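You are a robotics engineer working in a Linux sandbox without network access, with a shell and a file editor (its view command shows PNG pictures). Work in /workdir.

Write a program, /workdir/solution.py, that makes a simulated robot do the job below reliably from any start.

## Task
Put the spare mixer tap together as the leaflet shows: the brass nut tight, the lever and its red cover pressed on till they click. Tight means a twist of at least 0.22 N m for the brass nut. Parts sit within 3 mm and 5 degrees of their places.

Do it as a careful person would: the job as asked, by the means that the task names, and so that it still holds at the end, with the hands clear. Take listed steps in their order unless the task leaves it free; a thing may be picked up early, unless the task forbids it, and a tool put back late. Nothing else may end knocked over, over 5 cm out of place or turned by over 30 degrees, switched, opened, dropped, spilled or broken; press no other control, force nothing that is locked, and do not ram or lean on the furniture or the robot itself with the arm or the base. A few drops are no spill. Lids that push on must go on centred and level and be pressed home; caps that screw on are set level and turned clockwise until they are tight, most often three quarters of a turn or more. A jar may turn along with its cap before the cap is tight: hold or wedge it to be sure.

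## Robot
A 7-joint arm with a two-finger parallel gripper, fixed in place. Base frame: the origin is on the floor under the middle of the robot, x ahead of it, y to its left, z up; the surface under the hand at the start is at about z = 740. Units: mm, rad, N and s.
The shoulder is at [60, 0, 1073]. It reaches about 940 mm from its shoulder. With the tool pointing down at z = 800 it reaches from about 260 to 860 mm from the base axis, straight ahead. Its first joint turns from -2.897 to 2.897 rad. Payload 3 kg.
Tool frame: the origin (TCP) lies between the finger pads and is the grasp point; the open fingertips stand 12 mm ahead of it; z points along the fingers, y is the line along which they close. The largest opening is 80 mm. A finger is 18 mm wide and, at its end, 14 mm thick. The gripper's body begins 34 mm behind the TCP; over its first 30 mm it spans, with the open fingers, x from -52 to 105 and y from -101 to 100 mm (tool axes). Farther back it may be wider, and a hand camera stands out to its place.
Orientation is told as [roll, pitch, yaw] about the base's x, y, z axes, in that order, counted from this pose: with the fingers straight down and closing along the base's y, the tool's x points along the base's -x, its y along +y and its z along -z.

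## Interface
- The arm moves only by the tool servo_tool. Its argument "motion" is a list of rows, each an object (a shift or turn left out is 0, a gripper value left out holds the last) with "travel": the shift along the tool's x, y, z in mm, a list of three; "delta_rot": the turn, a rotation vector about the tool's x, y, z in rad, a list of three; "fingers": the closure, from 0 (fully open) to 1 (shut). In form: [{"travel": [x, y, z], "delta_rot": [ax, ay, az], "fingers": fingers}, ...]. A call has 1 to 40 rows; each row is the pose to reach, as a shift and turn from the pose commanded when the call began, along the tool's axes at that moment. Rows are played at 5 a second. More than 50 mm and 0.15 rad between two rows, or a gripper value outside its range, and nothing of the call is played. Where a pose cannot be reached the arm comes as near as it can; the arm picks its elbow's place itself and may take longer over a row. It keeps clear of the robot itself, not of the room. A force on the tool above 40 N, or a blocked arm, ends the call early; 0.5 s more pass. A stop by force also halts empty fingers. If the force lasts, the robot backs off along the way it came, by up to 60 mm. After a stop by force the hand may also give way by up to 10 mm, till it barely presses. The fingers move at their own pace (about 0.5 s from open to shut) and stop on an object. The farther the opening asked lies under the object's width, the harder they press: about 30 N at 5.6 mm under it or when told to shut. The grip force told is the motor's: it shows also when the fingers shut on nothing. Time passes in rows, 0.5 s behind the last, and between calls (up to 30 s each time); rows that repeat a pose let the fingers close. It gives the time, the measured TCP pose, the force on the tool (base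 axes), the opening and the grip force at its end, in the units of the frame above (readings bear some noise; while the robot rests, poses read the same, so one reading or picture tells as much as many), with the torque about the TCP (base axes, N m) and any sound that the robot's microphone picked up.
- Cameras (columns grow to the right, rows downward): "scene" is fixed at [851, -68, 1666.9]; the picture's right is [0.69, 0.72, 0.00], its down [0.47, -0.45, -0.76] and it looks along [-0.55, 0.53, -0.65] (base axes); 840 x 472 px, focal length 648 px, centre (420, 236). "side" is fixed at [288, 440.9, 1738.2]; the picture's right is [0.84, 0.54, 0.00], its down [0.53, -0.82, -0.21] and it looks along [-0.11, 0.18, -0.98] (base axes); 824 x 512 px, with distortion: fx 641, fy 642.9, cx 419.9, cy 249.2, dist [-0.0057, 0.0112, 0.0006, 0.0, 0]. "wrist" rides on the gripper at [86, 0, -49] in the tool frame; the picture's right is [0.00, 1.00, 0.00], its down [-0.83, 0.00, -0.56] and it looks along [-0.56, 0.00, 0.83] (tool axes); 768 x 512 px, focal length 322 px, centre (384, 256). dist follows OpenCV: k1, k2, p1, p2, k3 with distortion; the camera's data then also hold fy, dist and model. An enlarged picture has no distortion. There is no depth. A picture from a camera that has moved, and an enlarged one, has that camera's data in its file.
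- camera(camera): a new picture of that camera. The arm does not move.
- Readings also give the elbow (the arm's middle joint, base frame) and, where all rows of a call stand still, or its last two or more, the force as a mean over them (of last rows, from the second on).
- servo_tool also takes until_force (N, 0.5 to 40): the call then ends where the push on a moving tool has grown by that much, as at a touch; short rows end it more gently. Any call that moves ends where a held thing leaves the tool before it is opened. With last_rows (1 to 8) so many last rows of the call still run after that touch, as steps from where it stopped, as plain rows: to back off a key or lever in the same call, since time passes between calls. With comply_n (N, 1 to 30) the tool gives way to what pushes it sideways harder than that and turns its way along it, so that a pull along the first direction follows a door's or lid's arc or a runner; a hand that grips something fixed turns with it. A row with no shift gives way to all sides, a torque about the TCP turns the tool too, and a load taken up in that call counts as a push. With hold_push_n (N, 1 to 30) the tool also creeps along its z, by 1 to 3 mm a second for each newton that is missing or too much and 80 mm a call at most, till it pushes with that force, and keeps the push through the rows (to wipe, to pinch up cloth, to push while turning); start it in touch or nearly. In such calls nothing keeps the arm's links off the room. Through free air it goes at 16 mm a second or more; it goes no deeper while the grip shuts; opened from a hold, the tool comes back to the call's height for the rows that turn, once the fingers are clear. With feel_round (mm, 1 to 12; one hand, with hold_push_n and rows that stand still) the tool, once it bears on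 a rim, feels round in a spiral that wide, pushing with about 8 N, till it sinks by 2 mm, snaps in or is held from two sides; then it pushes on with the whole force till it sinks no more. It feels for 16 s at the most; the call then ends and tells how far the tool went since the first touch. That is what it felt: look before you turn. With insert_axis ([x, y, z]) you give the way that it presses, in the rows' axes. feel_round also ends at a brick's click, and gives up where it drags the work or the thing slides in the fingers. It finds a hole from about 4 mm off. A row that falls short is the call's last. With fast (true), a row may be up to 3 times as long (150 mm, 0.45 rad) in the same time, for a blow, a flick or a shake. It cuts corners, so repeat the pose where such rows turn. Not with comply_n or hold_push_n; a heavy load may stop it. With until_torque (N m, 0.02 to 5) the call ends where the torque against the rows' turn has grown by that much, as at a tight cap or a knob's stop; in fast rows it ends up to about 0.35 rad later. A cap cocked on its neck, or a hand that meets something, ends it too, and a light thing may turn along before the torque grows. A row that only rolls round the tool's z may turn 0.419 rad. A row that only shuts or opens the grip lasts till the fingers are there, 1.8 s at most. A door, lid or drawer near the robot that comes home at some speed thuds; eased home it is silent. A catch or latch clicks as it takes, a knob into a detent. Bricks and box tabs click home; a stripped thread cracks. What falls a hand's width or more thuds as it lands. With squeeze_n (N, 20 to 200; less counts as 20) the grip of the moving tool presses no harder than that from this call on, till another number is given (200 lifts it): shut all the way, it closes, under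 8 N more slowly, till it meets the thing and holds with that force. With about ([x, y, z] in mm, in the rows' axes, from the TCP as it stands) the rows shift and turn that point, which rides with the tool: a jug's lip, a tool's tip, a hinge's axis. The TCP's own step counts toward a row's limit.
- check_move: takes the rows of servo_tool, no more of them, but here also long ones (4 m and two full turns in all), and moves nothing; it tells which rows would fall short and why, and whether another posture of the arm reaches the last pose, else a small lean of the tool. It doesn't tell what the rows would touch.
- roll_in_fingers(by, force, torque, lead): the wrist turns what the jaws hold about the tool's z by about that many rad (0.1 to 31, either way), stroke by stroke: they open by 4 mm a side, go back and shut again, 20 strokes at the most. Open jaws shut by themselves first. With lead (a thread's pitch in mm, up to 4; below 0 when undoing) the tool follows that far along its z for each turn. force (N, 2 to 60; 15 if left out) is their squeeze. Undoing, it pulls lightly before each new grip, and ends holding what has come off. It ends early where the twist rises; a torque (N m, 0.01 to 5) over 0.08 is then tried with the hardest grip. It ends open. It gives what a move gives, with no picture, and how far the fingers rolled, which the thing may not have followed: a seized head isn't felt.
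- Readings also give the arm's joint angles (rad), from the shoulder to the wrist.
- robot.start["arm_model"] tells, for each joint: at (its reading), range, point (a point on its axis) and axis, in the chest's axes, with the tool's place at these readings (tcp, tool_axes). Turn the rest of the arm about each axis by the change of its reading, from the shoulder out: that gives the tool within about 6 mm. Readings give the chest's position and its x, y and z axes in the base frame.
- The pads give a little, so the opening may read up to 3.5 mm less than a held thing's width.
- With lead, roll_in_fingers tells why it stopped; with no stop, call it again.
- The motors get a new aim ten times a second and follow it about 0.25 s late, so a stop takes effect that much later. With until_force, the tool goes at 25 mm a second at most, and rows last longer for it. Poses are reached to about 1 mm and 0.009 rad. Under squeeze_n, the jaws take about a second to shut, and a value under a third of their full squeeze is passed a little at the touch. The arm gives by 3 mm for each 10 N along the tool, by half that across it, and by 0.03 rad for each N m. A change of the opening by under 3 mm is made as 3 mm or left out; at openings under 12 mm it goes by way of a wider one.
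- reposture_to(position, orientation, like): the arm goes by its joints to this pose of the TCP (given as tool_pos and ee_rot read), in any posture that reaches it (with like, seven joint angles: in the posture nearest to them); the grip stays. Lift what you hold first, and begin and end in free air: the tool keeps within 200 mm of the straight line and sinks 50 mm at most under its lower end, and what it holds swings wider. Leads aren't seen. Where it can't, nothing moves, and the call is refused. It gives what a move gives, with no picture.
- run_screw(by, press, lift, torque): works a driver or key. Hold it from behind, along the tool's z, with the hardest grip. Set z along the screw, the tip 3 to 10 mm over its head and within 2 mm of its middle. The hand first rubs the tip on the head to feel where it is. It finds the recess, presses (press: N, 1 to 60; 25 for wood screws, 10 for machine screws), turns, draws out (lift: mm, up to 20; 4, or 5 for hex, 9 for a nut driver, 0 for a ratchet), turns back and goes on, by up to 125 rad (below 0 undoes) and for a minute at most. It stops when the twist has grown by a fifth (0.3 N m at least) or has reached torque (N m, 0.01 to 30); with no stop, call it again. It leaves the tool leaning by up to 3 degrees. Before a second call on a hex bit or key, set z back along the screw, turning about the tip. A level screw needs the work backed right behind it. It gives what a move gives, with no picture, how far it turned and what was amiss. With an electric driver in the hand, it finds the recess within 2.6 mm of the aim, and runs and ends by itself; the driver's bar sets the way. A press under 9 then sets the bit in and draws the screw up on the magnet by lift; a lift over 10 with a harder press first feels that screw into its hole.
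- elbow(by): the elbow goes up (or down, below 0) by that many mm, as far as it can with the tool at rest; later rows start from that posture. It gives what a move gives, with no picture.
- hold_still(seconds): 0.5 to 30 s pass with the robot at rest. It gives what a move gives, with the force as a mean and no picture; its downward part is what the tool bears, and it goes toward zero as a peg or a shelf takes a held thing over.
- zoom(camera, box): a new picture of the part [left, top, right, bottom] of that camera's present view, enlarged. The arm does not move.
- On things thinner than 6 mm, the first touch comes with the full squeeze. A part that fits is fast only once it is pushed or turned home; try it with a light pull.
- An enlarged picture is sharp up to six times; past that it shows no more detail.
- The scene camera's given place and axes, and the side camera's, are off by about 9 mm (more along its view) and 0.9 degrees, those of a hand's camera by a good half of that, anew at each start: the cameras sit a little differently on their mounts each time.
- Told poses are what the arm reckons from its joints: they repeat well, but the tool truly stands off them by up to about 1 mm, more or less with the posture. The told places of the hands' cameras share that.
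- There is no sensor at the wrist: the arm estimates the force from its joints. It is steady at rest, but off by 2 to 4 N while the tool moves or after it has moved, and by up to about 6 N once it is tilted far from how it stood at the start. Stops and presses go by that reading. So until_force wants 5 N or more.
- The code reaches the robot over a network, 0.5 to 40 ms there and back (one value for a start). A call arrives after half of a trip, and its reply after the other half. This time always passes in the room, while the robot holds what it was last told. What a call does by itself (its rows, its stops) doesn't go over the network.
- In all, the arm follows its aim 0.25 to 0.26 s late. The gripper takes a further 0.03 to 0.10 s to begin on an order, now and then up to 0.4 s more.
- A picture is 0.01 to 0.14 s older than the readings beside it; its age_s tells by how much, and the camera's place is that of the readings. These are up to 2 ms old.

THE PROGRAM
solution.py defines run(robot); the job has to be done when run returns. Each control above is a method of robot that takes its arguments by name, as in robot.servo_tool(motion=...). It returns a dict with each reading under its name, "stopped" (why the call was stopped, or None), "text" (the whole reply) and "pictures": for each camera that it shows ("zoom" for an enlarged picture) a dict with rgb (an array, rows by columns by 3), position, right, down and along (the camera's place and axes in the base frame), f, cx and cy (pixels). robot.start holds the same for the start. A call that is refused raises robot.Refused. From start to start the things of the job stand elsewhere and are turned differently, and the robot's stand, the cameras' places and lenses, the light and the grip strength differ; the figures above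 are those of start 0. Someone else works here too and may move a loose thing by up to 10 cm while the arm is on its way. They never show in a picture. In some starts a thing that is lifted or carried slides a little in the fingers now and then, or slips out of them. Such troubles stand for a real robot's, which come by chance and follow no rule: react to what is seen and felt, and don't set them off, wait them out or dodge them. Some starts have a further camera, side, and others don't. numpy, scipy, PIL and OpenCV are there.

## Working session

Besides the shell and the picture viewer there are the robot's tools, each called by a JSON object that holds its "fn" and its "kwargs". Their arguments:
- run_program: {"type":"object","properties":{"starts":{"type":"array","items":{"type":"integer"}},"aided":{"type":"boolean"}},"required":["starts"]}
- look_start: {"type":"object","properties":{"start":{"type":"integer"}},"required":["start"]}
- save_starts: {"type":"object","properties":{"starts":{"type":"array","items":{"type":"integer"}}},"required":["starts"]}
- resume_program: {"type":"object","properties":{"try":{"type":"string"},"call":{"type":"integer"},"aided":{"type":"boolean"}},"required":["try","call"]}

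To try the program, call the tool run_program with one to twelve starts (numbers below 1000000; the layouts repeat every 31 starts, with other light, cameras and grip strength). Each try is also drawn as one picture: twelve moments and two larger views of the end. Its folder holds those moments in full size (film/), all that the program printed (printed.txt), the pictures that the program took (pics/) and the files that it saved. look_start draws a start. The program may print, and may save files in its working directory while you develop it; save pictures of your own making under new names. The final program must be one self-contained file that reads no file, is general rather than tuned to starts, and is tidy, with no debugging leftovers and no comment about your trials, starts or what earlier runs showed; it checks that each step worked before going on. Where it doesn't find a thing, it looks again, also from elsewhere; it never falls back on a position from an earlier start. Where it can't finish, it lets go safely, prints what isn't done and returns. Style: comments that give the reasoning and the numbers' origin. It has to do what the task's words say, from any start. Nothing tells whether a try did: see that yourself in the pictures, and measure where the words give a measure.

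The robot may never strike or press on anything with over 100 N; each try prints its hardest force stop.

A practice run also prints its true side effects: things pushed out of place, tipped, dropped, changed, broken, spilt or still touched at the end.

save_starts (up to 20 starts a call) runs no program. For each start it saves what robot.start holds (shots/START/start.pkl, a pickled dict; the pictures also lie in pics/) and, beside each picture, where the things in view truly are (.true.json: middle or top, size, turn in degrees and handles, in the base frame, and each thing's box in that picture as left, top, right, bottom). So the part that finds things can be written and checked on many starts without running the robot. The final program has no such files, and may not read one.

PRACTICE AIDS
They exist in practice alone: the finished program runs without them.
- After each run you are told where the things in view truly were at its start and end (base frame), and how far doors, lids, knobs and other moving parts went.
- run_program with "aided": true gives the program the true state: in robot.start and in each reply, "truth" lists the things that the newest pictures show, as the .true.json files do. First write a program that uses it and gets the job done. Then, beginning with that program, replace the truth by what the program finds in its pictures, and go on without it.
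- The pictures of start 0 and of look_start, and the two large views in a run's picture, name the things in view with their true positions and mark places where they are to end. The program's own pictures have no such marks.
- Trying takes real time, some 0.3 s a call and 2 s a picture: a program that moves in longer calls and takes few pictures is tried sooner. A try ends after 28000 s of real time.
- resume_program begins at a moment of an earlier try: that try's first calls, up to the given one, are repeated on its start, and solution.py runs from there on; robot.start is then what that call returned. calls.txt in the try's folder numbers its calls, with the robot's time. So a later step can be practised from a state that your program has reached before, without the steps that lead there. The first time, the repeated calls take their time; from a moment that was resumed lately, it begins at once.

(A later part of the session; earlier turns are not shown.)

```bash
cd /workdir; cat src/a_base.py src/c_vision.py src/d_find0.py
```

```text
"""Puts the spare mixer tap together as its leaflet shows.

All measuring is done with the hand camera. Colours tell roughly where a part is; the edges of a model of
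the part then tell its pose to a fraction of a millimetre. Lengths are in mm, angles in rad, forces in N.
"""
import copy
import functools
import heapq
import itertools
from collections import namedtuple

import cv2
import numpy as np
from scipy.ndimage import gaussian_filter1d, maximum_filter
from scipy.spatial import cKDTree
from scipy.spatial.transform import Rotation
from scipy.stats import norm, qmc

TABLE = 740.0                       # height of the bench, as the task gives it
X, Y, Z = np.eye(3)
TURNS = np.array(sorted(range(-8, 8), key=abs)) * np.pi / 8       # all round, the smallest first


class Trouble(Exception):
    """A step did not work out; the text says what."""


class Stuck(Exception):
    """A step did not work out, and trying it again would do no good."""


# ---------------------------------------------------------------------------------------------- geometry

def unit(v):
    v = np.asarray(v, float)
    return v / (np.linalg.norm(v, axis=-1, keepdims=True) + 1e-12)


def turn(vector):
    return Rotation.from_rotvec(vector).as_matrix()


def turn_of(matrix):
    return Rotation.from_matrix(matrix).as_rotvec()


def heading(v):
    return float(np.arctan2(v[1], v[0]))


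def level(angle):
    return np.array([np.cos(angle), np.sin(angle), 0.0])


def wrap(angle):
    return (angle + np.pi) % (2 * np.pi) - np.pi


def angle_between(a, b):
    return float(np.arccos(np.clip(unit(a) @ unit(b), -1, 1)))


def turn_onto(a, b):
    """The smallest turn that takes direction a to direction b."""
    axis = np.cross(a, b)
    if np.linalg.norm(axis) < 1e-9:
        axis = np.cross(a, X if abs(unit(a)[0]) < 0.9 else Y)
    return turn(unit(axis) * angle_between(a, b))


def ramp(value, low, high):
    return np.clip((value - low) / (high - low), 0, 1)


class Pose:
    """A rigid placement. Called with points, it places them."""

    def __init__(self, R=np.eye(3), t=(0, 0, 0)):
        self.R, self.t = np.array(R, float), np.array(t, float)

    def __call__(self, points):
        return np.asarray(points, float) @ self.R.T + self.t

    def __matmul__(self, other):
        return Pose(self.R @ other.R, self(other.t))

    def inv(self):
        return Pose(self.R.T, -self.t @ self.R)

    def shifted(self, by):
        return Pose(self.R, self.t + by)

    def at_height(self, height):
        return Pose(self.R, (*self.t[:2], height))

    def twisted(self, twist):
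        """Shifted by twist[:3] and turned about its own origin by twist[3:]."""
        return Pose(turn(twist[3:6]) @ self.R, self.t + twist[:3])

    @property
    def axis(self):
        return self.R[:, 2]

    @property
    def tilt(self):
        return angle_between(self.axis, Z)

    @property
    def yaw(self):
        return heading(self.R[:, 0])


def standing(place, yaw=0.0):
    return Pose(turn(Z * yaw), place)


def fingers_down(yaw):
    """Tool axes with the fingers straight down; the hand camera then looks along the heading `yaw`."""
    return turn(Z * yaw) @ np.diag([-1.0, 1.0, -1.0])



# ---------------------------------------------------------------------------------------------- pictures

# The hand camera's place in the tool frame as the task gives it: columns are right, down and along.
MOUNT = Pose(turn(Y * -0.598) @ np.array([[0, -1, 0], [1, 0, 0], [0, 0, 1]]), (86, 0, -49))


def log_colours(rgb, blur):
    """Brightness, warmth (red over blue) and greenness. Light and colour cast only add constants to these."""
    c = np.log(cv2.GaussianBlur(rgb.astype(np.float32), (0, 0), blur) + 8)
    return np.dstack([c[..., :2].mean(2), c[..., 0] - c[..., 2], c[..., 1] - (c[..., 0] + c[..., 2]) / 2])


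def bench_colour(pictures):
    """The colour of the bench's light wood in one camera's pictures."""
    c = np.vstack([log_colours(p['rgb'], 1.0)[::4, ::4].reshape(-1, 3) for p in pictures])
    wood = (c[:, 0] > 4.2) & (abs(c[:, 1] - 0.8) < 0.4) & (abs(c[:, 2] - 0.07) < 0.1)
    return np.median(c[wood] if wood.mean() > 0.03 else c, 0)


def stuff_map(colours, stuff):
    """How much each pixel looks like the material, from 0 to 1. Colours are counted from the bench's.

    Measured (warmth, greenness): grey (-0.5, -0.04), brass (0.8 and more, 0.35), red (0.6, -0.55),
    blue (-1.5, -0.1), teal (-0.9, 0.4). Dark wood has the bench's hue and is 0.7 to 0.9 darker.
    """
    light, warm, green = np.moveaxis(colours, -1, 0)
    if stuff in ('chrome', 'white', 'black'):
        grey = ramp(warm, -0.17, -0.33) * ramp(warm, -1.05, -0.85) * ramp(abs(green + 0.04), 0.22, 0.14)
        return grey * {'chrome': ramp(light, -1.3, -0.8), 'white': ramp(light, -0.25, 0.15),
                       'black': ramp(light, -0.35, -0.7)}[stuff]
    if stuff == 'brass':
        return ramp(green, 0.09, 0.18) * ramp(warm, 0.05, 0.3)
    if stuff == 'red':
        return ramp(green, -0.18, -0.32) * ramp(warm, -0.2, 0.05)
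    if stuff == 'blue':
        return ramp(warm, -0.85, -1.1) * ramp(green, 0.15, 0.03)
    if stuff == 'teal':
        return ramp(green, 0.1, 0.2) * ramp(warm, -0.3, -0.5)
    wood = ramp(warm, -0.35, -0.2) * ramp(warm, 0.7, 0.5) * ramp(abs(green + 0.02), 0.18, 0.1)
    dark = np.maximum(ramp(light, -0.4, -0.65), ramp(green, -0.02, -0.045) * ramp(light, -0.05, -0.25))
    return wood * (dark if stuff == 'dark' else 1 - dark)


class View:
    """A picture and its camera. The hand camera's picture comes with the tool's pose and the camera's `mount`."""

    def __init__(self, picture, bench, mount=None, opening=80.0):
        self.rgb = picture['rgb']
        self.focal = picture['f']
        self.centre = np.array([picture['cx'], picture['cy']]) - 0.5
        self.colours = (log_colours(self.rgb, 0.8) - bench).astype(np.float32)
        self.maps = {}
        self.fingers, self.opening = [], opening
        if mount is None:
            self.camera = Pose(np.c_[picture['right'], picture['down'], picture['along']], picture['position'])
        else:
            self.tool = picture['tool']
            self.camera = self.tool @ mount
            self.fingers = finger_blocks(opening)

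    def project(self, points):
        q = self.camera.inv()(points)
        return self.centre + self.focal * q[..., :2] / np.maximum(q[..., 2:], 1e-3)

    def open_pixels(self):
        """1 where the picture shows the room, 0 where a finger is in the way."""
        if 'open' not in self.maps:
            mask = np.ones(self.rgb.shape[:2], np.float32)
            for block in self.fingers:
                corners = block.frame((block.half + 0.5) * list(itertools.product((-1, 1), repeat=3)))
                outline = cv2.convexHull(self.project(self.tool(corners)).astype(np.int32))
                cv2.fillConvexPoly(mask, outline, 0)
            self.maps['open'] = mask
        return self.maps['open']

    def read(self, image, points):
        """The image's values where the points fall, 0 outside of it."""
        pixels = np.clip(self.project(points), -9, 9999).astype(np.float32).reshape(-1, 2)
        count = len(pixels)
        pixels = np.resize(pixels, (count // 1024 + 1, 1024, 2))     # remap takes no very long rows
        values = cv2.remap(image, pixels, None, cv2.INTER_LINEAR).reshape((-1,) + image.shape[2:])
        return values[:count].reshape(points.shape[:-1] + image.shape[2:])

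    def likeness_map(self, stuff):
        if stuff not in self.maps:
            self.maps[stuff] = stuff_map(self.colours, stuff).astype(np.float32)
        return self.maps[stuff]

    def likeness(self, stuff, points):
        return self.read(self.likeness_map(stuff), points)

    def shows(self, points):
        """Which points fall inside the picture with no finger in front of them."""
        pixels = self.project(points)
        seen = ((pixels > 3) & (pixels < np.array(self.rgb.shape[1::-1]) - 4)).all(-1)
        if self.fingers:
            near, eye = self.tool.inv()(points), self.tool.inv()(self.camera.t)
            path = eye + unit(near - eye)[:, None] * np.arange(60.0, 130.0, 2.0)[:, None]
            before = np.arange(60.0, 130.0, 2.0) < np.linalg.norm(near - eye, axis=1)[:, None] - 1
            seen &= ~(np.any([b.holds(path) for b in self.fingers], 0) & before).any(1)
        return seen


def shared_likeness(views, stuff, points):
    """The likeness at points in space, as a mean over the views that show them."""
    shown = [v.read(v.open_pixels(), points) for v in views]
    total = sum(v.likeness(stuff, points) * s for v, s in zip(views, shown))
    return total / np.maximum(sum(shown), min(len(views), 1.5))


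# ------------------------------------------------------------------------------------------ edge fitting

TRIALS = norm.ppf(qmc.Halton(6, seed=0).random(3000) * 0.998 + 0.001)


class Clues:
    """The edges that one view shows near a model's edges.

    For each model point, `across` is the direction that crosses its edge in the picture, and `strength`
    tells how sharp a step in colour lies at each of the `offsets` (mm) along that direction.
    """

    def __init__(self, view, points, along, reach):
        self.view, self.points = view, points
        self.across = unit(np.cross(points - view.camera.t, along))
        self.offsets = np.linspace(-reach, reach, 81)
        pixel = np.linalg.norm(points.mean(0) - view.camera.t) / view.focal if len(points) else 1.0
        self.pixel = pixel
        if not len(points):
            self.strength = np.zeros((0, 81))
            return
        line = points[:, None] + self.across[:, None] * self.offsets[:, None]
        # Three parallel scans, so that grain and edges that run another way count for little.
        scans = [view.read(view.colours, line + (along * k * max(pixel, 0.35))[:, None]) for k in (-2, 0, 2)]
        colours = np.mean(scans, 0) * [1.0, 1.5, 2.0]               # shadows change brightness but not hue
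        step = self.offsets[1] - self.offsets[0]
        blur = max(0.8 * step, 0.7 * pixel, 0.1)
        slope = np.linalg.norm(gaussian_filter1d(colours, blur / step, axis=1, order=1, mode='nearest'), axis=2)
        jump = slope * 2.5 * np.hypot(blur, pixel) / step
        inside = view.read(np.ones(view.rgb.shape[:2], np.float32), line) > 0.99
        self.strength = jump * (maximum_filter(~inside, (1, 9)) == 0)

    def peaks(self, count=4):
        """Offsets and weights of the sharpest steps at each point."""
        s = self.strength
        before, at, after = s[:, :-2], s[:, 1:-1], s[:, 2:]
        height = np.where((at > before) & (at >= after), at, 0)
        where = self.offsets[1:-1] + (self.offsets[1] - self.offsets[0]) * np.clip(
            0.5 * (after - before) / np.maximum(2 * at - before - after, 1e-6), -0.5, 0.5)
        best = np.argsort(-height, 1)[:, :count]
        height = np.take_along_axis(height, best, 1)
        return np.take_along_axis(where, best, 1), height ** 2 / (height ** 2 + 0.2 ** 2)

    def by_thing(self, origin):
        """How a twist of the thing about `origin` moves each point across its edge."""
        return np.c_[self.across, np.cross(self.points - origin, self.across)]

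    def by_camera(self):
        """The same for a twist of the camera in its own axes."""
        R = self.view.camera.R
        return -self.by_thing(self.view.camera.t) @ np.kron(np.eye(2), R)

    def matched(self, within):
        where, weight = self.peaks()
        return (weight * (abs(where) < max(within, 1.2 * self.pixel))).max(1, initial=0)


def gather(view, shape, pose, reach, others=()):
    """Clues for a shape at a pose. `others` are (shape, pose) of things that may stand before it."""
    points, along = shape.edges(pose.inv()(view.camera.t), Z @ pose.R, np.clip(shape.size.max() / 40, 0.8, 2.5))
    points, along = pose(points), along @ pose.R.T
    seen = view.shows(points)
    for other, place in others:
        seen &= ~other.hides(place.inv()(points), place.inv()(view.camera.t))
    return Clues(view, points[seen], along[seen], reach)


def best_twist(effect, clues, spread, offset, reach):
    """The change of the unknowns that lays the most model points on edges.

    `effect` tells how each unknown moves each point, `spread` is each unknown's expected size and `offset`
    how far it has moved already. Many trial changes are scored; the best are polished by least squares.
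    """
    where, weight = (np.vstack(v) for v in zip(*[c.peaks() for c in clues]))
    if len(where) < 12:
        return np.zeros(len(spread))
    effect, offset = effect * spread, offset / spread
    grid = np.linspace(-reach, reach, 61)
    table = (weight[..., None] * np.exp(-0.5 * ((where[..., None] - grid) / (reach / 7)) ** 2)).max(1)
    table[:, [0, -1]] = 0
    # Trials spread as the unknowns do, but no wider than the scans reach.
    narrowing = np.eye(len(spread)) + effect.T @ effect / len(effect) / (0.3 * reach) ** 2
    trials = np.zeros((len(TRIALS), len(spread)))
    trials[1:, :6] = TRIALS[1:] * np.linspace(0.3, 1.2, len(TRIALS) - 1)[:, None]
    trials = trials @ np.linalg.inv(np.linalg.cholesky(narrowing))
    sample = np.arange(0, len(effect), max(1, len(effect) // 300))
    cells = np.clip(np.rint((trials @ effect[sample].T / reach + 1) * 30).astype(int), 0, 60)
    trials = trials[np.r_[0, np.argsort(-table[sample, cells].sum(1))[:10]]]
    pixel = max(c.pixel for c in clues)
    stiffness = 1 / len(effect) ** 0.5       # points along one edge share their errors
    for width in np.maximum(reach * np.array([0.25, 0.2, 0.15, 0.12, 0.1, 0.08, 0.06]), max(0.7 * pixel, 0.12)):
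        miss = where - (trials @ effect.T)[..., None]
        pull = weight * np.exp(-0.5 * (miss / width) ** 2)
        score = pull.max(2).sum(1) * stiffness - 0.1 * ((trials + offset) ** 2).sum(1)
        pull = pull / (pull.sum(2, keepdims=True) + 0.3) * stiffness / width ** 2
        normal = np.einsum('tn,ni,nj->tij', pull.sum(2), effect, effect, optimize=True) + np.eye(len(spread))
        trials = trials + np.linalg.solve(normal, ((pull * miss).sum(2) @ effect - trials - offset)[..., None])[..., 0]
    return trials[np.argmax(score)] * spread


def fit(views, shape, pose, spread, axes=np.eye(3), reach=8.0, others=()):
    """Lays a shape's edges on the views' edges. Gives the pose and the share of the edges that was found.

    `spread` is how far the given pose may be off: three shifts and three turns along `axes`. With several
    views each may be off sideways by 0.002 rad, as the arm's own error differs from posture to posture.
    """
    to_world = np.kron(np.eye(2), axes)
    loose = 2 * len(views) if len(views) > 1 else 0
    spread = np.r_[np.maximum(spread, [0.01] * 3 + [1e-4] * 3), [0.002] * loose]
    offset = np.zeros(len(spread))
    cameras = [v.camera for v in views]
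    floor = max(1.0, 4 * max(np.linalg.norm(pose.t - v.camera.t) / v.focal for v in views))
    for reach in np.maximum(reach * np.array([1, 0.7, 0.4, 0.2, 0.1]), floor):
        clues = [gather(v, shape, pose, reach, others) for v in views]
        effect = [np.c_[c.by_thing(pose.t) @ to_world, np.zeros((len(c.points), loose))] for c in clues]
        for k in range(loose // 2):
            effect[k][:, 6 + 2 * k:8 + 2 * k] = clues[k].by_camera()[:, 3:5]
        change = best_twist(np.vstack(effect), clues, spread, offset, reach)
        offset += change
        pose = pose.twisted(to_world @ change[:6])
        for k in range(loose // 2):
            views[k].camera = cameras[k] @ Pose(turn(np.r_[offset[6 + 2 * k:8 + 2 * k], 0]))
    found = np.concatenate([gather(v, shape, pose, floor, others).matched(0.45) for v in views])
    for view, camera in zip(views, cameras):
        view.camera = camera
    return pose, float(found.sum() / max(len(found), 30))


def colour_match(views, shape, pose, others=()):
    """The share of the shape's surface that has the right colour in the views; None if too little shows."""
    likes = []
    for view in views:
        eye = pose.inv()(view.camera.t)
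        to_eye = unit(eye - shape.points)
        facing = (shape.normals * to_eye).sum(1)
        mirrored_up = (2 * facing[:, None] * shape.normals - to_eye) @ (Z @ pose.R)
        # Chrome looks grey only where it mirrors the room, not the bench.
        index = np.flatnonzero((facing > 0.25) & ((shape.stuff != 'chrome') | (mirrored_up > 0.15)))
        index = index[::max(1, len(index) // 250)]
        points = pose(shape.points[index])
        seen = view.shows(points) & ~shape.hides(shape.points[index], eye)
        for other, place in others:
            seen &= ~other.hides(place.inv()(points), place.inv()(view.camera.t))
        if seen.sum() >= max(6, 0.25 * len(index)):
            likes.append(np.concatenate([view.likeness(s, points[seen & (shape.stuff[index] == s)])
                                         for s in set(shape.stuff[index][seen])]).mean())
    return float(np.mean(likes)) if likes else None


def plain_match(edges, colours, least=0.55):
    """Whether a fit from close by is a true one.

    A part that is there matches 0.65 to 0.9 of its edges, or about 0.5 where it is dark or mirrors its
    surroundings; then its colour has to agree. The rims of other parts match up to 0.56.
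    """
    return edges > 0.63 or (edges > 0.4 and (colours or 0) > least)


def calibrate(views, finger_view, body):
    """Finds the camera's true place on the gripper together with the tap body's pose.

    The fingers pin the camera down where parts will be held; the body, seen from all sides, fixes its tilt.
    The task puts the camera's error at some 5 mm (more along its view) and 0.009 rad.
    """
    points, along = finger_edges(finger_view.opening).edges(None, None, 0.4)
    points, along = finger_view.tool(points), along @ finger_view.tool.R.T
    spread = np.array([6, 6, 9, 0.008, 0.008, 0.008, 10, 10, 1.5, 0.1])

    def refine(offset, reaches, with_body):
        for reach in reaches:
            mount = MOUNT @ Pose(turn(offset[3:6]), offset[:3])
            pose = body.twisted(np.r_[offset[6:9], 0, 0, offset[9]])
            for view in views + [finger_view]:
                view.camera = view.tool @ mount
            clues = [Clues(finger_view, points, along, reach)] + [gather(v, BODY, pose, reach) for v in with_body]
            effect = [np.c_[c.by_camera(), c.by_thing(pose.t)[:, [0, 1, 2, 5]] * (k > 0)] for k, c in enumerate(clues)]
            offset = offset + best_twist(np.vstack(effect), clues, spread, offset, reach)
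        found = [c.matched(0.5).mean() for c in clues]
        return min(found[0], np.mean(found)), offset, mount, pose

    shifts = itertools.product((-11, -4, 4, 11), (-11, -4, 4, 11), (-11, 0, 11))
    offset = max((refine(np.r_[s, np.zeros(7)], (8, 5, 3, 1.5, 1.2), []) for s in shifts), key=lambda r: r[0])[1]
    refine(offset, [1.2], [])       # leaves the views' cameras at the best of these
    body = fit(views, BODY, body, [8, 8, 1, 0, 0, 0.1], reach=14)[0]
    quality, _, mount, body = refine(offset, (2, 1.5, 1.2, 1.2, 1.2), views)
    return mount, body, quality


def post_candidates(views, centre, radius):
    """Places where a tall brass tube stands on a dark plate, the likeliest first."""
    ticks = np.arange(-radius, radius + 1, 6.0)
    floor = np.stack(np.meshgrid(centre[0] + ticks, centre[1] + ticks, [TABLE], indexing='ij'), -1)[:, :, 0]

    def mean(stuff, offsets):
        return np.mean([shared_likeness(views, stuff, floor + o) for o in offsets], 0)

    tube = mean('brass', [h * Z + o for h in (20, 45, 70, 95, 110) for o in ring(3) * 10])
    score = tube * (0.5 + mean('dark', ring(12) * 38 + PLATE_TOP * Z)) - mean('brass', ring(12) * 60 + 60 * Z)
    score[np.linalg.norm(floor[..., :2], axis=-1) > 900] = 0          # beyond the arm: the leaflet's drawings
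    peaks = (score == maximum_filter(score, 15)) & (score > 0.35)
    return list(floor[peaks][np.argsort(-score[peaks])])


def plate_yaw(views, post):
    """How the plate is turned, by its dark corners and its two metal tabs. Its y points away from the robot."""
    yaws = bearing(post) + np.linspace(-np.pi, 0, 61)
    corners = list(itertools.product((-43, 43), (-43, 43), [PLATE_TOP]))
    tabs = list(itertools.product((-66, -58, 58, 66), (-7, 7), [2]))
    score = sum(shared_likeness(views, stuff, np.stack([standing(post, y)(points) for y in yaws])).mean(1)
                for stuff, points in (('dark', corners), ('chrome', tabs)))
    return yaws[np.argmax(gaussian_filter1d(score, 1.5))]
```

```bash
cd /workdir; cat src/e_arm.py src/g_plan.py; cat t78.py; cat exp/spy.py; cat h.py
```

```text
# --------------------------------------------------------------------------------------------------- arm

SHOULDER = np.array([60.0, 0.0, 1073.0])
MAST = np.array([-164.0, 170.0, 0.0])       # the camera mast on the robot's own stand, measured with the hand camera
LEFTMOST = 2.06                             # the bearing at which the forearm comes up against the mast


def bearing(place):
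    return heading(place - SHOULDER)


def swing_of(pose):
    """The hand's turn against the arm's plane. Joint 7 allows -2.08 to 3.65 rad of it."""
    upright = turn_onto(pose.axis, -Z) @ pose.R
    return wrap(heading(-upright[:, 0]) - bearing(pose.t) - 0.785) + 0.785


def hand_pose(place, swing=0.0, lean=(0, 0, 0)):
    return Pose(turn(lean) @ fingers_down(bearing(place) + swing), place)


def wrist_of(pose):
    """The wrist joint's place, the way that the arm points, the tool's lean that way and the forearm's dip.

    By the arm model the wrist lies 207 behind the TCP and 88 off the tool's axis. The two links are 326.6 and
    392.8 long, and the forearm's end dips 0.21 rad more than the line from elbow to wrist.
    """
    flange = pose.t - 207 * pose.axis
    out = level(bearing(flange))
    lean = np.arctan2(pose.axis @ out, -pose.axis[2])
    wrist = flange - 88 * (np.cos(lean) * out + np.sin(lean) * Z)
    span = np.linalg.norm(wrist - SHOULDER)
    bend = np.arccos(min(1.0, (span ** 2 + 392.8 ** 2 - 326.6 ** 2) / (2 * span * 392.8)))
    return wrist, out, lean, bend - np.arcsin((wrist - SHOULDER)[2] / span) + 0.21


def reachable(pose):
    """Whether the arm takes this pose with its elbow up.

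    It is straight at a span of 719. Joint 6 lets the tool point 0.58 rad above the forearm.
    """
    wrist, out, lean, dip = wrist_of(pose)
    span = np.linalg.norm(wrist - SHOULDER)
    if not 270 < span < 716 or abs(pose.axis @ np.cross(Z, out)) > span / 1100 or heading(out) > LEFTMOST:
        return False
    return dip + lean - np.pi / 2 < 0.45 and -1.8 < swing_of(pose) < 3.35


def poses_between(start, goal, stride, spin):
    """Rows from one pose to another that speed up and slow down gently and keep joint 7 within its range.

    Long ways bend round the robot.
    """
    leans = [turn_of(turn_onto(-Z, p.axis)) for p in (start, goal)]
    yaw, arc = bearing(start.t) + swing_of(start), wrap(bearing(goal.t) - bearing(start.t))
    yaw_change = arc + swing_of(goal) - swing_of(start)
    arc *= np.linalg.norm(goal.t - start.t) > 150
    first, last = start.t - SHOULDER, turn(Z * -arc) @ (goal.t - SHOULDER)
    length = np.hypot(np.linalg.norm(last - first), arc * max(np.linalg.norm(p[:2]) for p in (first, last)))
    rows = max(length / stride, (abs(yaw_change) + np.linalg.norm(leans[1] - leans[0])) / spin)
    speeds = np.ones(int(np.ceil(rows + 1e-6)))
    if rows > 2:
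        speeds = np.r_[0.4, speeds[1:], 0.6, 0.25]
    return [Pose(turn(leans[0] + s * (leans[1] - leans[0])) @ fingers_down(yaw + s * yaw_change),
                 SHOULDER + turn(Z * s * arc) @ (first + s * (last - first))) for s in np.cumsum(speeds) / speeds.sum()]


class Arm:
    """The robot's calls, in terms of poses in the base frame."""

    def __init__(self, robot):
        self.robot = robot
        self.mount = MOUNT
        self.bench = None
        self.clicked = False
        self.note(robot.start)

    def note(self, reply):
        self.reply = reply
        self.tool = Pose(Rotation.from_euler('xyz', reply['ee_rot']).as_matrix() @ fingers_down(0), reply['tool_pos'])
        self.opening = reply['gripper_width']
        self.force = np.array(reply['wrist_force'])
        self.stopped = reply['stopped']
        self.clicked |= any(word in str(reply.get('heard')) for word in ('click', 'snap'))

    def play(self, poses, opening=None, **options):
        """Moves through the poses. True if nothing stopped the move."""
        grip = {} if opening is None else {'fingers': float(np.clip(1 - opening / 80, 0, 1))}
        while poses:
            steps = [self.tool.inv() @ p for p in poses[:40]]
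            count = next((k for k, s in enumerate(steps) if np.linalg.norm(turn_of(s.R)) > 2.9), len(steps))
            rows = [dict(travel=s.t.tolist(), delta_rot=turn_of(s.R).tolist(), **grip) for s in steps[:count]]
            self.note(self.robot.servo_tool(motion=rows, **options))
            if self.stopped or np.linalg.norm(poses[count - 1].t - self.tool.t) > 12:
                return False
            poses = poses[count:]
        return True

    def go(self, *goals, stride=42.0, spin=0.125, **options):
        poses = [self.tool]
        for goal in goals:
            poses += poses_between(poses[-1], goal, stride, spin)
        done = self.play(poses[1:] + poses[-1:], **options)
        print('      miss', self.tool.t - goal.t, turn_of(self.tool.R @ goal.R.T) * 1000)  #DBG
        return done

    def shift(self, by, **options):
        return self.go(self.tool.shifted(np.array(by, float)), **options)

    def settle(self, goal, within=0.4, **options):
        """A move ends up to a millimetre off; a few small moves take that out."""
        for _ in range(4):
            if np.linalg.norm(goal.t - self.tool.t) < within and angle_between(goal.axis, self.tool.axis) < 0.008:
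                return
            if not self.go(goal, stride=10, **options):
                return

    def raise_elbow(self, always=False):
        """The elbow drifts sideways from move to move, till the arm would meet itself. This sets it upright."""
        flange = self.tool.t - 207 * self.tool.axis
        if always or abs((self.reply['elbow'] - SHOULDER) @ level(bearing(flange) + np.pi / 2)) > 50:
            self.note(self.robot.elbow(by=400))

    def leave_mast(self):
        """A forearm that is behind the mast can't swing past it. The hand goes round it on the shoulder's side.

        The hand is 107 wide from its axis and the mast 22; a height of 1210 clears the shoulder.
        """
        elbow = np.array(self.reply['elbow'])
        if bearing(self.tool.t) > 1.5 and np.cross(level(heading(self.tool.t - elbow)), MAST - elbow)[2] < 70:
            self.go(hand_pose(MAST - X * 165 + Z * 1180))
            self.play([Pose(self.tool.R, MAST + level(angle) * 165 + Z * 1210) for angle in np.arange(3.2, 6.3, 0.2)])
            self.go(hand_pose(SHOULDER * X + level(1.2) * 450 + Z * 1120))

    def unwind(self):
        """Turns joint 7 back to the middle of its range."""
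        by = self.reply['joint angles'][6] + 0.785
        angles = np.linspace(0, by, int(abs(by) / 0.13) + 2)[1:]
        self.play([Pose(turn(Z * angle) @ self.tool.R, self.tool.t) for angle in np.r_[angles, by]])

    def wind(self, steps):
        """Turns the hand clockwise in steps of 0.055 rad. Gives the torque against it after each, in N m."""
        start, torques = self.tool, []
        for step in range(1, steps + 1):
            self.play([Pose(turn(Z * -0.055 * step) @ start.R, start.t)])
            torques.append(self.reply['wrist_torque'][2])
        return torques

    def grip(self, opening, rows=3, **options):
        self.play([self.tool] * rows, opening, **options)

    def picture(self, box):
        """The box (left, top, right, bottom) of the hand camera's view, enlarged."""
        reply = self.robot.zoom(camera='wrist', box=[int(round(b)) for b in box])
        return dict(reply['pictures']['zoom'], tool=self.tool)

    def look(self, box):
        return View(self.picture(box), self.bench, self.mount, self.opening)

    def look_at(self, points, margin):
        """An enlarged view that holds the points with a margin in mm round them."""
        lens = self.robot.start['pictures']['wrist']
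        size = np.array(lens['rgb'].shape[1::-1])
        q = (self.tool @ self.mount).inv()(points).reshape(-1, 3)
        depth = np.maximum(q[:, 2:], 30)
        low = np.clip(size / 2 + lens['f'] * ((q[:, :2] - margin) / depth).min(0), 0, size)
        high = np.clip(size / 2 + lens['f'] * ((q[:, :2] + margin) / depth).max(0), 0, size)
        half = size / 2 * np.clip(((high - low) / size).max(), 1 / 6, 1)       # sharp up to six times
        middle = np.clip((low + high) / 2, half, size - half)
        return self.look(np.r_[middle - half, middle + half])


# ---------------------------------------------------------------------------------------------- planning

HOVER = 60.0        # the hand takes its last look from this far back along its axis
# The gripper's body within the span that the task gives: a slim housing and the cameras across it. The wrist
# behind it was measured with the scene camera.
HOUSING = (Block((-33, -101, -160), (33, 101, -34), 'white'), Block((-52, -21, -105), (105, 21, -34), 'black'))
WRIST = Turned([(0, -260), (66, -260), (66, -150), (47, -150), (47, -100), (0, -100)], 'white')
HAND = np.vstack([solid.skin(10)[0] for solid in HOUSING] + [WRIST.skin(14)[0]])
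# The forearm's end round the wrist joint, with x along the arm. It is 116 thick and bulges out to the left.
FOREARM = np.vstack([rod((x, -65, z), (x, 135, z), 58, 'white').skin(16)[0] for x, z in ((0, 0), (-70, 20))])

# `tool` is the tool's pose in the part's frame; `opening` is how far the fingers stand open before they shut.
Grasp = namedtuple('Grasp', 'tool width opening')


@functools.lru_cache(None)
def finger_points(opening):
    return np.vstack([block.skin(4)[0] for block in finger_blocks(opening)])


def hand_points(tool):
    """Points on hand and forearm. The wrist joint's axis stands square to both, so it tilts as the tool leans aside."""
    wrist, out, _, dip = wrist_of(tool)
    left, across = np.cross(Z, out), np.cross(np.cos(dip) * out - np.sin(dip) * Z, tool.axis)
    tilt = turn_onto(left, across * np.sign(across @ left) + 0.05 * left)
    return np.vstack([tool(HAND), Pose(tilt @ turn(Z * heading(out)), wrist)(FOREARM)])


def hand_clears(relief, tool, grasp, margin):
    """Whether the hand can come to the tool pose along its axis and shut there, with a margin to the sides."""
    least = 0.2 + 2 * min(angle_between(tool.axis, -Z), 0.4)        # a leaning hand comes down less exactly
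    if relief.gap(tool(finger_points(grasp.width)), 2) < least:
        return False
    for back in (0, 12, 30, HOVER):
        pose = tool.shifted(-back * tool.axis)
        if relief.gap(pose(finger_points(grasp.opening)), 1 + margin // 3) < least:
            return False
        if relief.gap(hand_points(pose), margin) < 3:
            return False
    return True


def in_reach(tool):
    return reachable(tool) and reachable(tool.shifted(-HOVER * tool.axis))


def fits_hand(shape, grasp):
    """Whether the part itself leaves room for fingers and body."""
    fingers = finger_points(grasp.width + 6)
    if any(shape.holds(grasp.tool(fingers + shift)).any() for shift in (Z * 0.5, Z * -8, X * 1.5, X * -1.5)):
        return False
    return min(block.distance(grasp.tool.inv()(shape.points)).min() for block in HOUSING) > 3


def usable(part, ranked, relief, least):
    """Of (cost, grasp) pairs, those that the arm can do, the cheapest first.

    Little room adds to the cost, and so does a likeness to a grasp that has failed.
    """
    queue = [(cost, k, False) for k, (cost, _) in enumerate(ranked)]
    heapq.heapify(queue)
    while queue:
        cost, k, checked = heapq.heappop(queue)
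        grasp = ranked[k][1]
        tool = part.pose @ grasp.tool
        if checked:
            yield grasp
        elif hand_clears(relief, tool, grasp, least) and in_reach(tool) and fits_hand(part.shape, grasp):
            cost += sum(more for margin, more in ((8, 1.0), (18, 0.3)) if not hand_clears(relief, tool, grasp, margin))
            cost += 1.5 * sum(np.linalg.norm(f.t - tool.t) < 25 and np.linalg.norm(turn_of(f.R @ tool.R.T)) < 0.5
                              for f in part.failed)
            heapq.heappush(queue, (cost, k, True))


def openings(hold):
    """(cost, opening): 8 mm of play for each finger, or 4 where room is short."""
    return (0, hold.width + 16), (0.35, hold.width + 8)


def at_tap(part, grasp, tap, height):
    """The tool pose that has the part upright over the tap, with its bottom at a height."""
    if part.round:
        R = fingers_down(bearing(tap.t)) @ grasp.tool.R.T
        return Pose(turn_onto(R[:, 2], Z) @ R, tap.t + Z * height) @ grasp.tool
    return tap.shifted(Z * height) @ grasp.tool


def mounting_grasps(part, relief, tap):
    """Grasps from straight above the part, with which it can go on the tap."""
    if part.pose.tilt > 0.55:
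        return
    hold, ranked = part.recipe.holds[0], []
    for yaw, (rank, height), (extra, opening) in itertools.product(
            np.arange(-24, 24) * np.pi / 24, enumerate(part.recipe.heights), openings(hold)):
        R = fingers_down(yaw)
        grasp = Grasp(Pose(R, Z * height + hold.offset * R[:, 1]), hold.width, opening)
        cost = extra + 0.4 * rank + 0.06 * abs(swing_of(part.pose @ grasp.tool))
        if not part.round:
            # The fingers close across the pipe or handle, and that had best point away from the camera.
            cost += 2.5 * abs(np.sin(yaw)) + 0.25 * (np.cos(yaw) > 0)
            if abs(np.sin(yaw)) > 0.8 or not reachable(at_tap(part, grasp, tap, part.recipe.over)):
                continue
        ranked.append((cost, grasp))
    yield from usable(part, ranked, relief, 8)


def any_grasps(part):
    """(cost, grasp) for all grasps across one of the part's holds, with the tool leaning by up to 0.92 rad."""
    ranked = []
    for rank, hold in enumerate(part.recipe.holds):
        frame = turn_onto(Z, hold.axis)
        for yaw, pitch in itertools.product(np.arange(-24, 24) * np.pi / 24, repeat=2):
            R = frame @ fingers_down(yaw) @ turn(Y * pitch)
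            lean = np.arccos(np.clip(-part.pose.R[2] @ R[:, 2], -1, 1))
            if lean > 0.92 or (hold.flat and abs(R[1, 1]) < 0.9):
                continue
            if not any(reachable(part.pose @ Pose(R, hold.middle + end * hold.axis))
                       for end in (-hold.half, hold.half + 8)):
                continue
            # A pad spans 9 to each side and from -7 to 12 along the finger. A slanting axis runs out at its corner.
            # One across the fingers lies deeper, unless the thing is so thin that they would meet the bench.
            way = hold.axis @ R
            through = np.array([np.clip(12 * way[0] * np.sign(way[2]), -5, 5) * (abs(way[2]) > 0.3),
                                -hold.offset, 9 - (4 if hold.width > 19 else 1.5) * way[0] ** 2])
            line = np.arange(-20, 20.1, 0.5)
            on_pad = line[(abs(through + np.outer(line, way) - (0, through[1], 2.5)) < (8.5, 1, 9)).all(1)]
            for along in np.arange(-hold.half - 4, hold.half + 4, 1 + hold.half // 15):
                touch = 0.5 * (abs(along + on_pad) < hold.half).sum()
                if touch >= min(7, 0.9 * hold.half):
                    place = hold.middle + along * hold.axis - R @ through
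                    cost = lean + 0.2 * rank + 0.05 * max(0, 14 - touch) + 0.004 * abs(along - 4)
                    ranked += [(cost + extra, Grasp(Pose(R, place), hold.width, opening))
                               for extra, opening in openings(hold)]
    return ranked


def free_spots(relief, near, tap):
    """Bare places on the bench within easy reach, the roomiest and nearest first."""
    spots = np.array([SHOULDER * [1, 1, 0] + level(bearing(tap.t) + angle) * radius + Z * TABLE
                      for angle in np.arange(-0.8, 0.6, 0.05) for radius in range(340, 660, 20)])
    spots = spots[(relief.room(spots) > 55) & (tap.inv()(spots)[:, 1] > Chart.CORNER[1])]
    cost = 0.15 * np.linalg.norm(spots - near, axis=1) - np.minimum(relief.room(spots), 130)
    chosen = []
    for spot in spots[np.argsort(cost)]:
        if all(np.linalg.norm(spot - c) > 55 for c in chosen):
            chosen.append(spot)
    return chosen[:14]


def set_upon(part, grasp, R, spot):
    """The pose with these axes that has the part's middle over a spot, as low as part, fingers and hand allow."""
    lowest = min((points @ R[2]).min() - gap for points, gap in (
        (part.shape.points, 0), (grasp.tool(finger_points(grasp.opening)), 1.1), (grasp.tool(HAND), 7)))
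    return Pose(R, spot - R @ part.shape.middle * [1, 1, 0] - Z * lowest)


def places(part, grasp, R, spots, turns, relief):
    """Poses in which the held part can be set down: R is turned by a spot's bearing and by one of `turns`."""
    for spot, yaw in itertools.product(spots, turns):
        pose = set_upon(part, grasp, turn(Z * (bearing(spot) + yaw)) @ R, spot)
        tool = pose @ grasp.tool
        if relief.room(pose(part.shape.points)).min() > 28 and hand_clears(relief, tool, grasp, 18) and in_reach(tool):
            yield pose


def plan_move(part, relief, later, tap, detour=True):
    """A move that gets a part nearer to being fit for mounting, as (grasp, pose to set it down in), or None.

    `later` is the relief as it will be when the part is needed. So near the bench the hand can tilt a part by
    some 1.4 rad, so one that lies upside down is first laid on its side. A part that can't be turned over where
    it lies takes a detour: it is carried into the open and laid so that the hand can lean in the arm's plane.
    """
    ranked, spots = any_grasps(part), free_spots(later, part.pose.t, tap)
    top, tipped = part.top(part.pose), part.tipped(part.pose)
    trial = copy.copy(part)

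    def options(axes, fall, most):
        """Usable grasps, each with the part's axes(grasp) when it is let go at most `fall` over the bench."""
        def gentle(grasp):
            return set_upon(part, grasp, axes(grasp), np.zeros(3))(part.shape.points)[:, 2].min() < fall

        steep = [(cost + 0.02 * np.ptp(part.shape.points[::9] @ axes(g)[2]), g)
                 for cost, g in ranked if axes(g)[2] @ g.tool.axis < -0.45]
        return [(g, axes(g)) for g in itertools.islice(filter(gentle, usable(part, steep, relief, 3)), most)]

    def ways(axes, fall):
        return ((grasp, pose) for grasp, R in options(axes, fall, 16)
                for pose in places(part, grasp, R, spots, TURNS - bearing(part.pose.t), later))

    # Let go at a tilt of over 1.8, a low part falls back. So the turn counts for more than a small drop.
    for fall, angle in itertools.product((12, 22, 32), (1.6, 1.48)) if tipped > 2.1 else []:
        for way in ways(lambda g: turn(unit(np.cross(Z, part.pose.R @ g.tool.axis)) * angle) @ part.pose.R, fall):
            return way
    # Set down short of upright, but well short of toppling, a part falls the rest of the way by itself.
    for short in np.arange(0, min(tipped, 0.7 * part.topples) + 0.001, 0.15) if tipped <= 2.1 else []:
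        R = turn(unit(np.cross(top, Z)) * (tipped - short)) @ part.pose.R
        for grasp, pose in ways(lambda g: R, 3.5 + 6 * short):
            trial.pose = part.settled(pose)
            if next(mounting_grasps(trial, later, tap), None):
                return grasp, pose
    if not detour or tipped < 0.5:
        return None
    lying = options(lambda g: part.pose.R, 3.5, 30)
    outward = np.array([0, 0.2, -0.2]) - heading(top if tipped <= 2.1 else part.pose.R[:, 1])
    for spot in [s for s in spots if np.linalg.norm(s[:2]) < 590][:6]:
        laid = ((g, pose) for g, R in lying for pose in places(part, g, R, [spot], outward, later))
        for grasp, trial.pose in itertools.islice(laid, 1):
            if plan_move(trial, later, later, tap, detour=False):
                return grasp, trial.pose
    return None


def plan_step(bench, step):
    """What to do next toward a step of the leaflet, as (part, grasp, pose to set it down in or None to mount it)."""
    tap = bench.tap
    stack = [(SHAPES[name], tap.shifted(Z * seat)) for name, seat in zip(LEAFLET, SEATS)]
    pipe = cKDTree(tap(SHAPES['spout'].points)[:, :2])
    loose = [p for p in bench.parts if not p.fitted and p.pose is not None]
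    loose.sort(key=lambda p: pipe.query(p.pose.t[:2])[0])       # of the two slip rings, the one under the pipe first
    part = next(p for p in loose if p.name == LEAFLET[step])

    def later(thing, without=()):
        """The obstacles once the tap is built up to this thing."""
        return bench.relief([thing, *without], stack[:LEAFLET.index(thing.name, step)])

    def move(thing, without=()):
        return plan_move(thing, bench.relief([thing, *without]), later(thing), tap)

    def shift(thing, waiting):
        """Moves the thing or else, first, what keeps the hand from it."""
        plan = move(thing)
        if plan:
            return (thing, *plan)
        near = [(cKDTree(p.pose(p.shape.points)).query(thing.pose.t)[0], k) for k, p in enumerate(loose)]
        near = [loose[k] for distance, k in sorted(near) if distance < 160 and loose[k] not in waiting + [thing]]
        if not near or not move(thing, near):
            raise Stuck(f'the hand finds no way to take the {thing.name}')
        return shift(next((p for p in near if move(thing, [p])), near[0]), waiting + [thing])

    others = [p for p in loose if p is not part]
    for other in others:
        # On their way down the rings sweep 30 round the post, and above a height of 60 the fingers sweep 65.
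        points = tap.inv()(other.pose(other.shape.points))
        if (np.linalg.norm(points[:, :2], axis=1) < np.where(points[:, 2] > 60, 70, 36)).any():
            return shift(other, [])
    grasp = next(mounting_grasps(part, bench.relief([part]), tap), None)
    if grasp is None:
        return shift(part, [])
    # What the growing tap would keep the hand from goes aside while the spout isn't on yet.
    for other in others if part.name == 'spout' else []:
        gone = [p for p in loose if LEAFLET.index(p.name, step) < LEAFLET.index(other.name, step)]
        plan = not next(mounting_grasps(other, later(other, gone), tap), None) and move(other)
        if plan:
            return (other, *plan)
    return part, grasp, None
# replays whole runs offline and saves every tell_way_up / look_on_tap case
from h import *
import io,contextlib
out=sys.stdout
def contrast(views, shape, pose):
    points, stuffs, weights = marks(shape, Pose(pose.R))
    return sum(shared_likeness(views, s, points[stuffs == s] + pose.t) @ weights[stuffs == s] for s in set(stuffs))
play0=Arm.play; tw=Bench.tell_way_up
for run_ in sys.argv[1:]:
    spy=Spy(None,run_,10**6); spy.quiet=True; job=Job(spy)
    rng = np.random.default_rng(int(abs(hash(tuple(spy.start['joint angles']))) % 10**6)); dropped=set()
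    def play2(arm, poses, opening=None, **o):
        if job.part is not None and len(poses) > 12 and not o and id(job.part) not in dropped and rng.random() < 0.4:
            dropped.add(id(job.part)); k = int(rng.integers(1, len(poses)))
            steps = [arm.tool.inv() @ p for p in (poses + poses[-1:] * 3)[:k + 3]]
            if len(steps) <= 40 and all(np.linalg.norm(turn_of(s.R)) < 2.9 for s in steps):
                arm.note(arm.robot.servo_tool(motion=[])); play0(arm, [arm.tool] * 3, 0); return False
        return play0(arm, poses, opening, **o)
    Arm.play=play2 if run_.startswith('035') else play0
    def tw2(b,part,rough,views):
        tw(b,part,rough,views)
        p=part.pose
        print(run_,spy.n,part.name,None if p is None else (p.t.round(),round(p.tilt,2),round(fit(views,part.shape,p,[.1]*3+[.001]*3,reach=1,others=b.things([part]))[1],2),round(colour_match(views,part.shape,p,b.things([part])) or 0,2),'share',stands_out(views,part.shape,p),round(float(stands_out.share),2)),file=out,flush=True)
    Bench.tell_way_up=tw2
    try:
        with contextlib.redirect_stdout(io.StringIO()):
            job.find_tap()
            for job.step in range(10): job.do_step()
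    except (ReplayOver,Stuck) as e: print(run_,'over',spy.n,len(spy.old),file=out)


import pickle, time, glob, copy
np.set_printoptions(suppress=True, precision=2, linewidth=200)
def _pack(r):
    r = dict(r); r['pictures'] = {k: dict(p, rgb=cv2.imencode('.png', p['rgb'], [cv2.IMWRITE_PNG_COMPRESSION, 1])[1]) for k, p in r.get('pictures', {}).items()}; return r
def _unpack(r):
    r = dict(r); r['pictures'] = {k: dict(p, rgb=cv2.imdecode(p['rgb'], 1)) for k, p in r['pictures'].items()}; return r
class ReplayOver(BaseException): pass
class Spy:
    """Logs calls; can replay the first `upto` calls of an earlier log."""
    def __init__(s, robot, replay=None, upto=0):
        s.r = robot; s.n = 0; s.quiet = False; s.upto = upto; s.Refused = robot.Refused if robot else KeyError
        s.old = pickle.load(open(glob.glob(f'/workdir/runs/{replay}*/log.pkl')[0], 'rb')) if replay else None
        s.start = _unpack(s.old[0][2]) if replay else robot.start
        s.log = [('start', {}, _pack(s.start))]; s.last = s.start
    def __getattr__(s, name):
        def call(**k):
            s.n += 1
            if s.n <= s.upto and s.n < len(s.old):
                if s.old[s.n][0] != name: print('REPLAY MISMATCH', s.n, name, s.old[s.n][0]); raise ReplayOver()
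                s.log.append(s.old[s.n]); r = _unpack(s.old[s.n][2])
            else:
                if s.r is None: raise ReplayOver()
                try: r = getattr(s.r, name)(**k)
                except s.Refused as e:
                    s.n -= 1; print('REFUSED', name, e); raise
                s.log.append((name, k, _pack(r)))
            s.last = r
            if s.quiet: return r
            if name in ('camera', 'zoom'): print(f'  [{s.n}] pic')
            elif name != 'check_move':
                known = ('clock','tool_pos','ee_rot','wrist_','gripper_','joint','elbow','chest')
                extra = ' | '.join(l for l in r['text'].split('\n') if not l.startswith(known + ('stops so far', 'mean force'))).replace("the force on the tool changed by as much as was asked; the commanded pose now lies on the row's line, as far along as the tool got", 'FORCE')
                o = ','.join(f'{a}={b}' for a, b in k.items() if a != 'motion')
                print(f"  [{s.n}] t{r['clock']} {len(k['motion']) if 'motion' in k else name} {o} {r['tool_pos']} {r['ee_rot']} F{r['wrist_force']} T{r['wrist_torque']} w{r['gripper_width']}/{r['gripper_force']} {extra}".replace(', ', ' '))
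            else: print(f'  [{s.n}]', name, r['text'])
            return r
        return call
    def save(s): pickle.dump(s.log, open('log.pkl', 'wb'))
TN = {'screw cover': 'red cover', 'swivel spout': 'spout', 'spare tap lever': 'lever', 'tap cartridge': 'cartridge'}
import pickle,time,glob,json,sys,os
from mont import mont
for _f in sorted(glob.glob('/workdir/src/[a-k]_*.py')): exec(compile(open(_f).read(),_f,'exec'))
np.set_printoptions(suppress=True,precision=2,linewidth=200)
def load(run): return pickle.load(open(glob.glob(f'/workdir/runs/{run}'.rstrip('/')+('' if run.endswith('/') else '*')+'/log.pkl')[0],'rb'))
def dots(im,uv,col=(0,255,0),r=12):
    for p in uv:
        if np.all(abs(p)<5000): cv2.circle(im,(int(round(p[0]*16)),int(round(p[1]*16))),r,col,-1,cv2.LINE_AA,4)
def overlay(view,items,im=None,gain=1):
    im=np.clip(view.rgb.astype(float)*gain,0,255).astype(np.uint8) if im is None else im
    for k,(shape,pose) in enumerate(items):
        c=gather(view,shape,pose,1.5,[it for j,it in enumerate(items) if j!=k])
        if len(c.points):
            m=c.matched(.45); uv=view.project(c.points); dots(im,uv[m>.4],(0,255,0)); dots(im,uv[m<=.4],(255,0,0))
    return im
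def mount_from_dev(he):
    he=np.array(he,float); return MOUNT@Pose(turn(he[3:]).T,he[:3])
TN={'screw cover':'red cover','swivel spout':'spout','spare tap lever':'lever','tap cartridge':'cartridge'}
exec(open('/workdir/exp/spy.py').read())
def calls(run): return pickle.load(open(glob.glob(f'/workdir/runs/{run}'.rstrip('/')+('' if run.endswith('/') else '*')+'/log.pkl')[0],'rb'))
def pics(C): 
    out={}; w=80
    for n,(name,k,r) in enumerate(C):
        w=r.get('gripper_width',w)
        if 'tool_pos' in r: T=Pose(Rotation.from_euler('xyz', r['ee_rot']).as_matrix() @ fingers_down(0),r['tool_pos'])
        if name in('zoom','camera'): out[n]=dict(list(_unpack(r)['pictures'].values())[0],w=w,tool=T,truth=r.get('truth'))
    return out
def camera_of(p): return Pose(Rotation.from_matrix(np.c_[p['right'],p['down'],p['along']]).as_matrix(),p['position'])
def dataset():
    D=pickle.load(open('/workdir/data.pkl','rb')); cal=pickle.load(open('/workdir/cal.pkl','rb'))
    for s,d in D.items():
        R,t,p,y,b=cal[s]; d['mount']=Pose(R,t); d['tap']=standing(p,y); d['bench']=b
        for pic in d['survey']+d['post']: pic['tool']=camera_of(pic)@MOUNT.inv()
        d['views']=[View(pic,b,d['mount']) for pic in d['survey']]; d['pviews']=[View(pic,b,d['mount']) for pic in d['post']]
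    del D[5]
    return D
```

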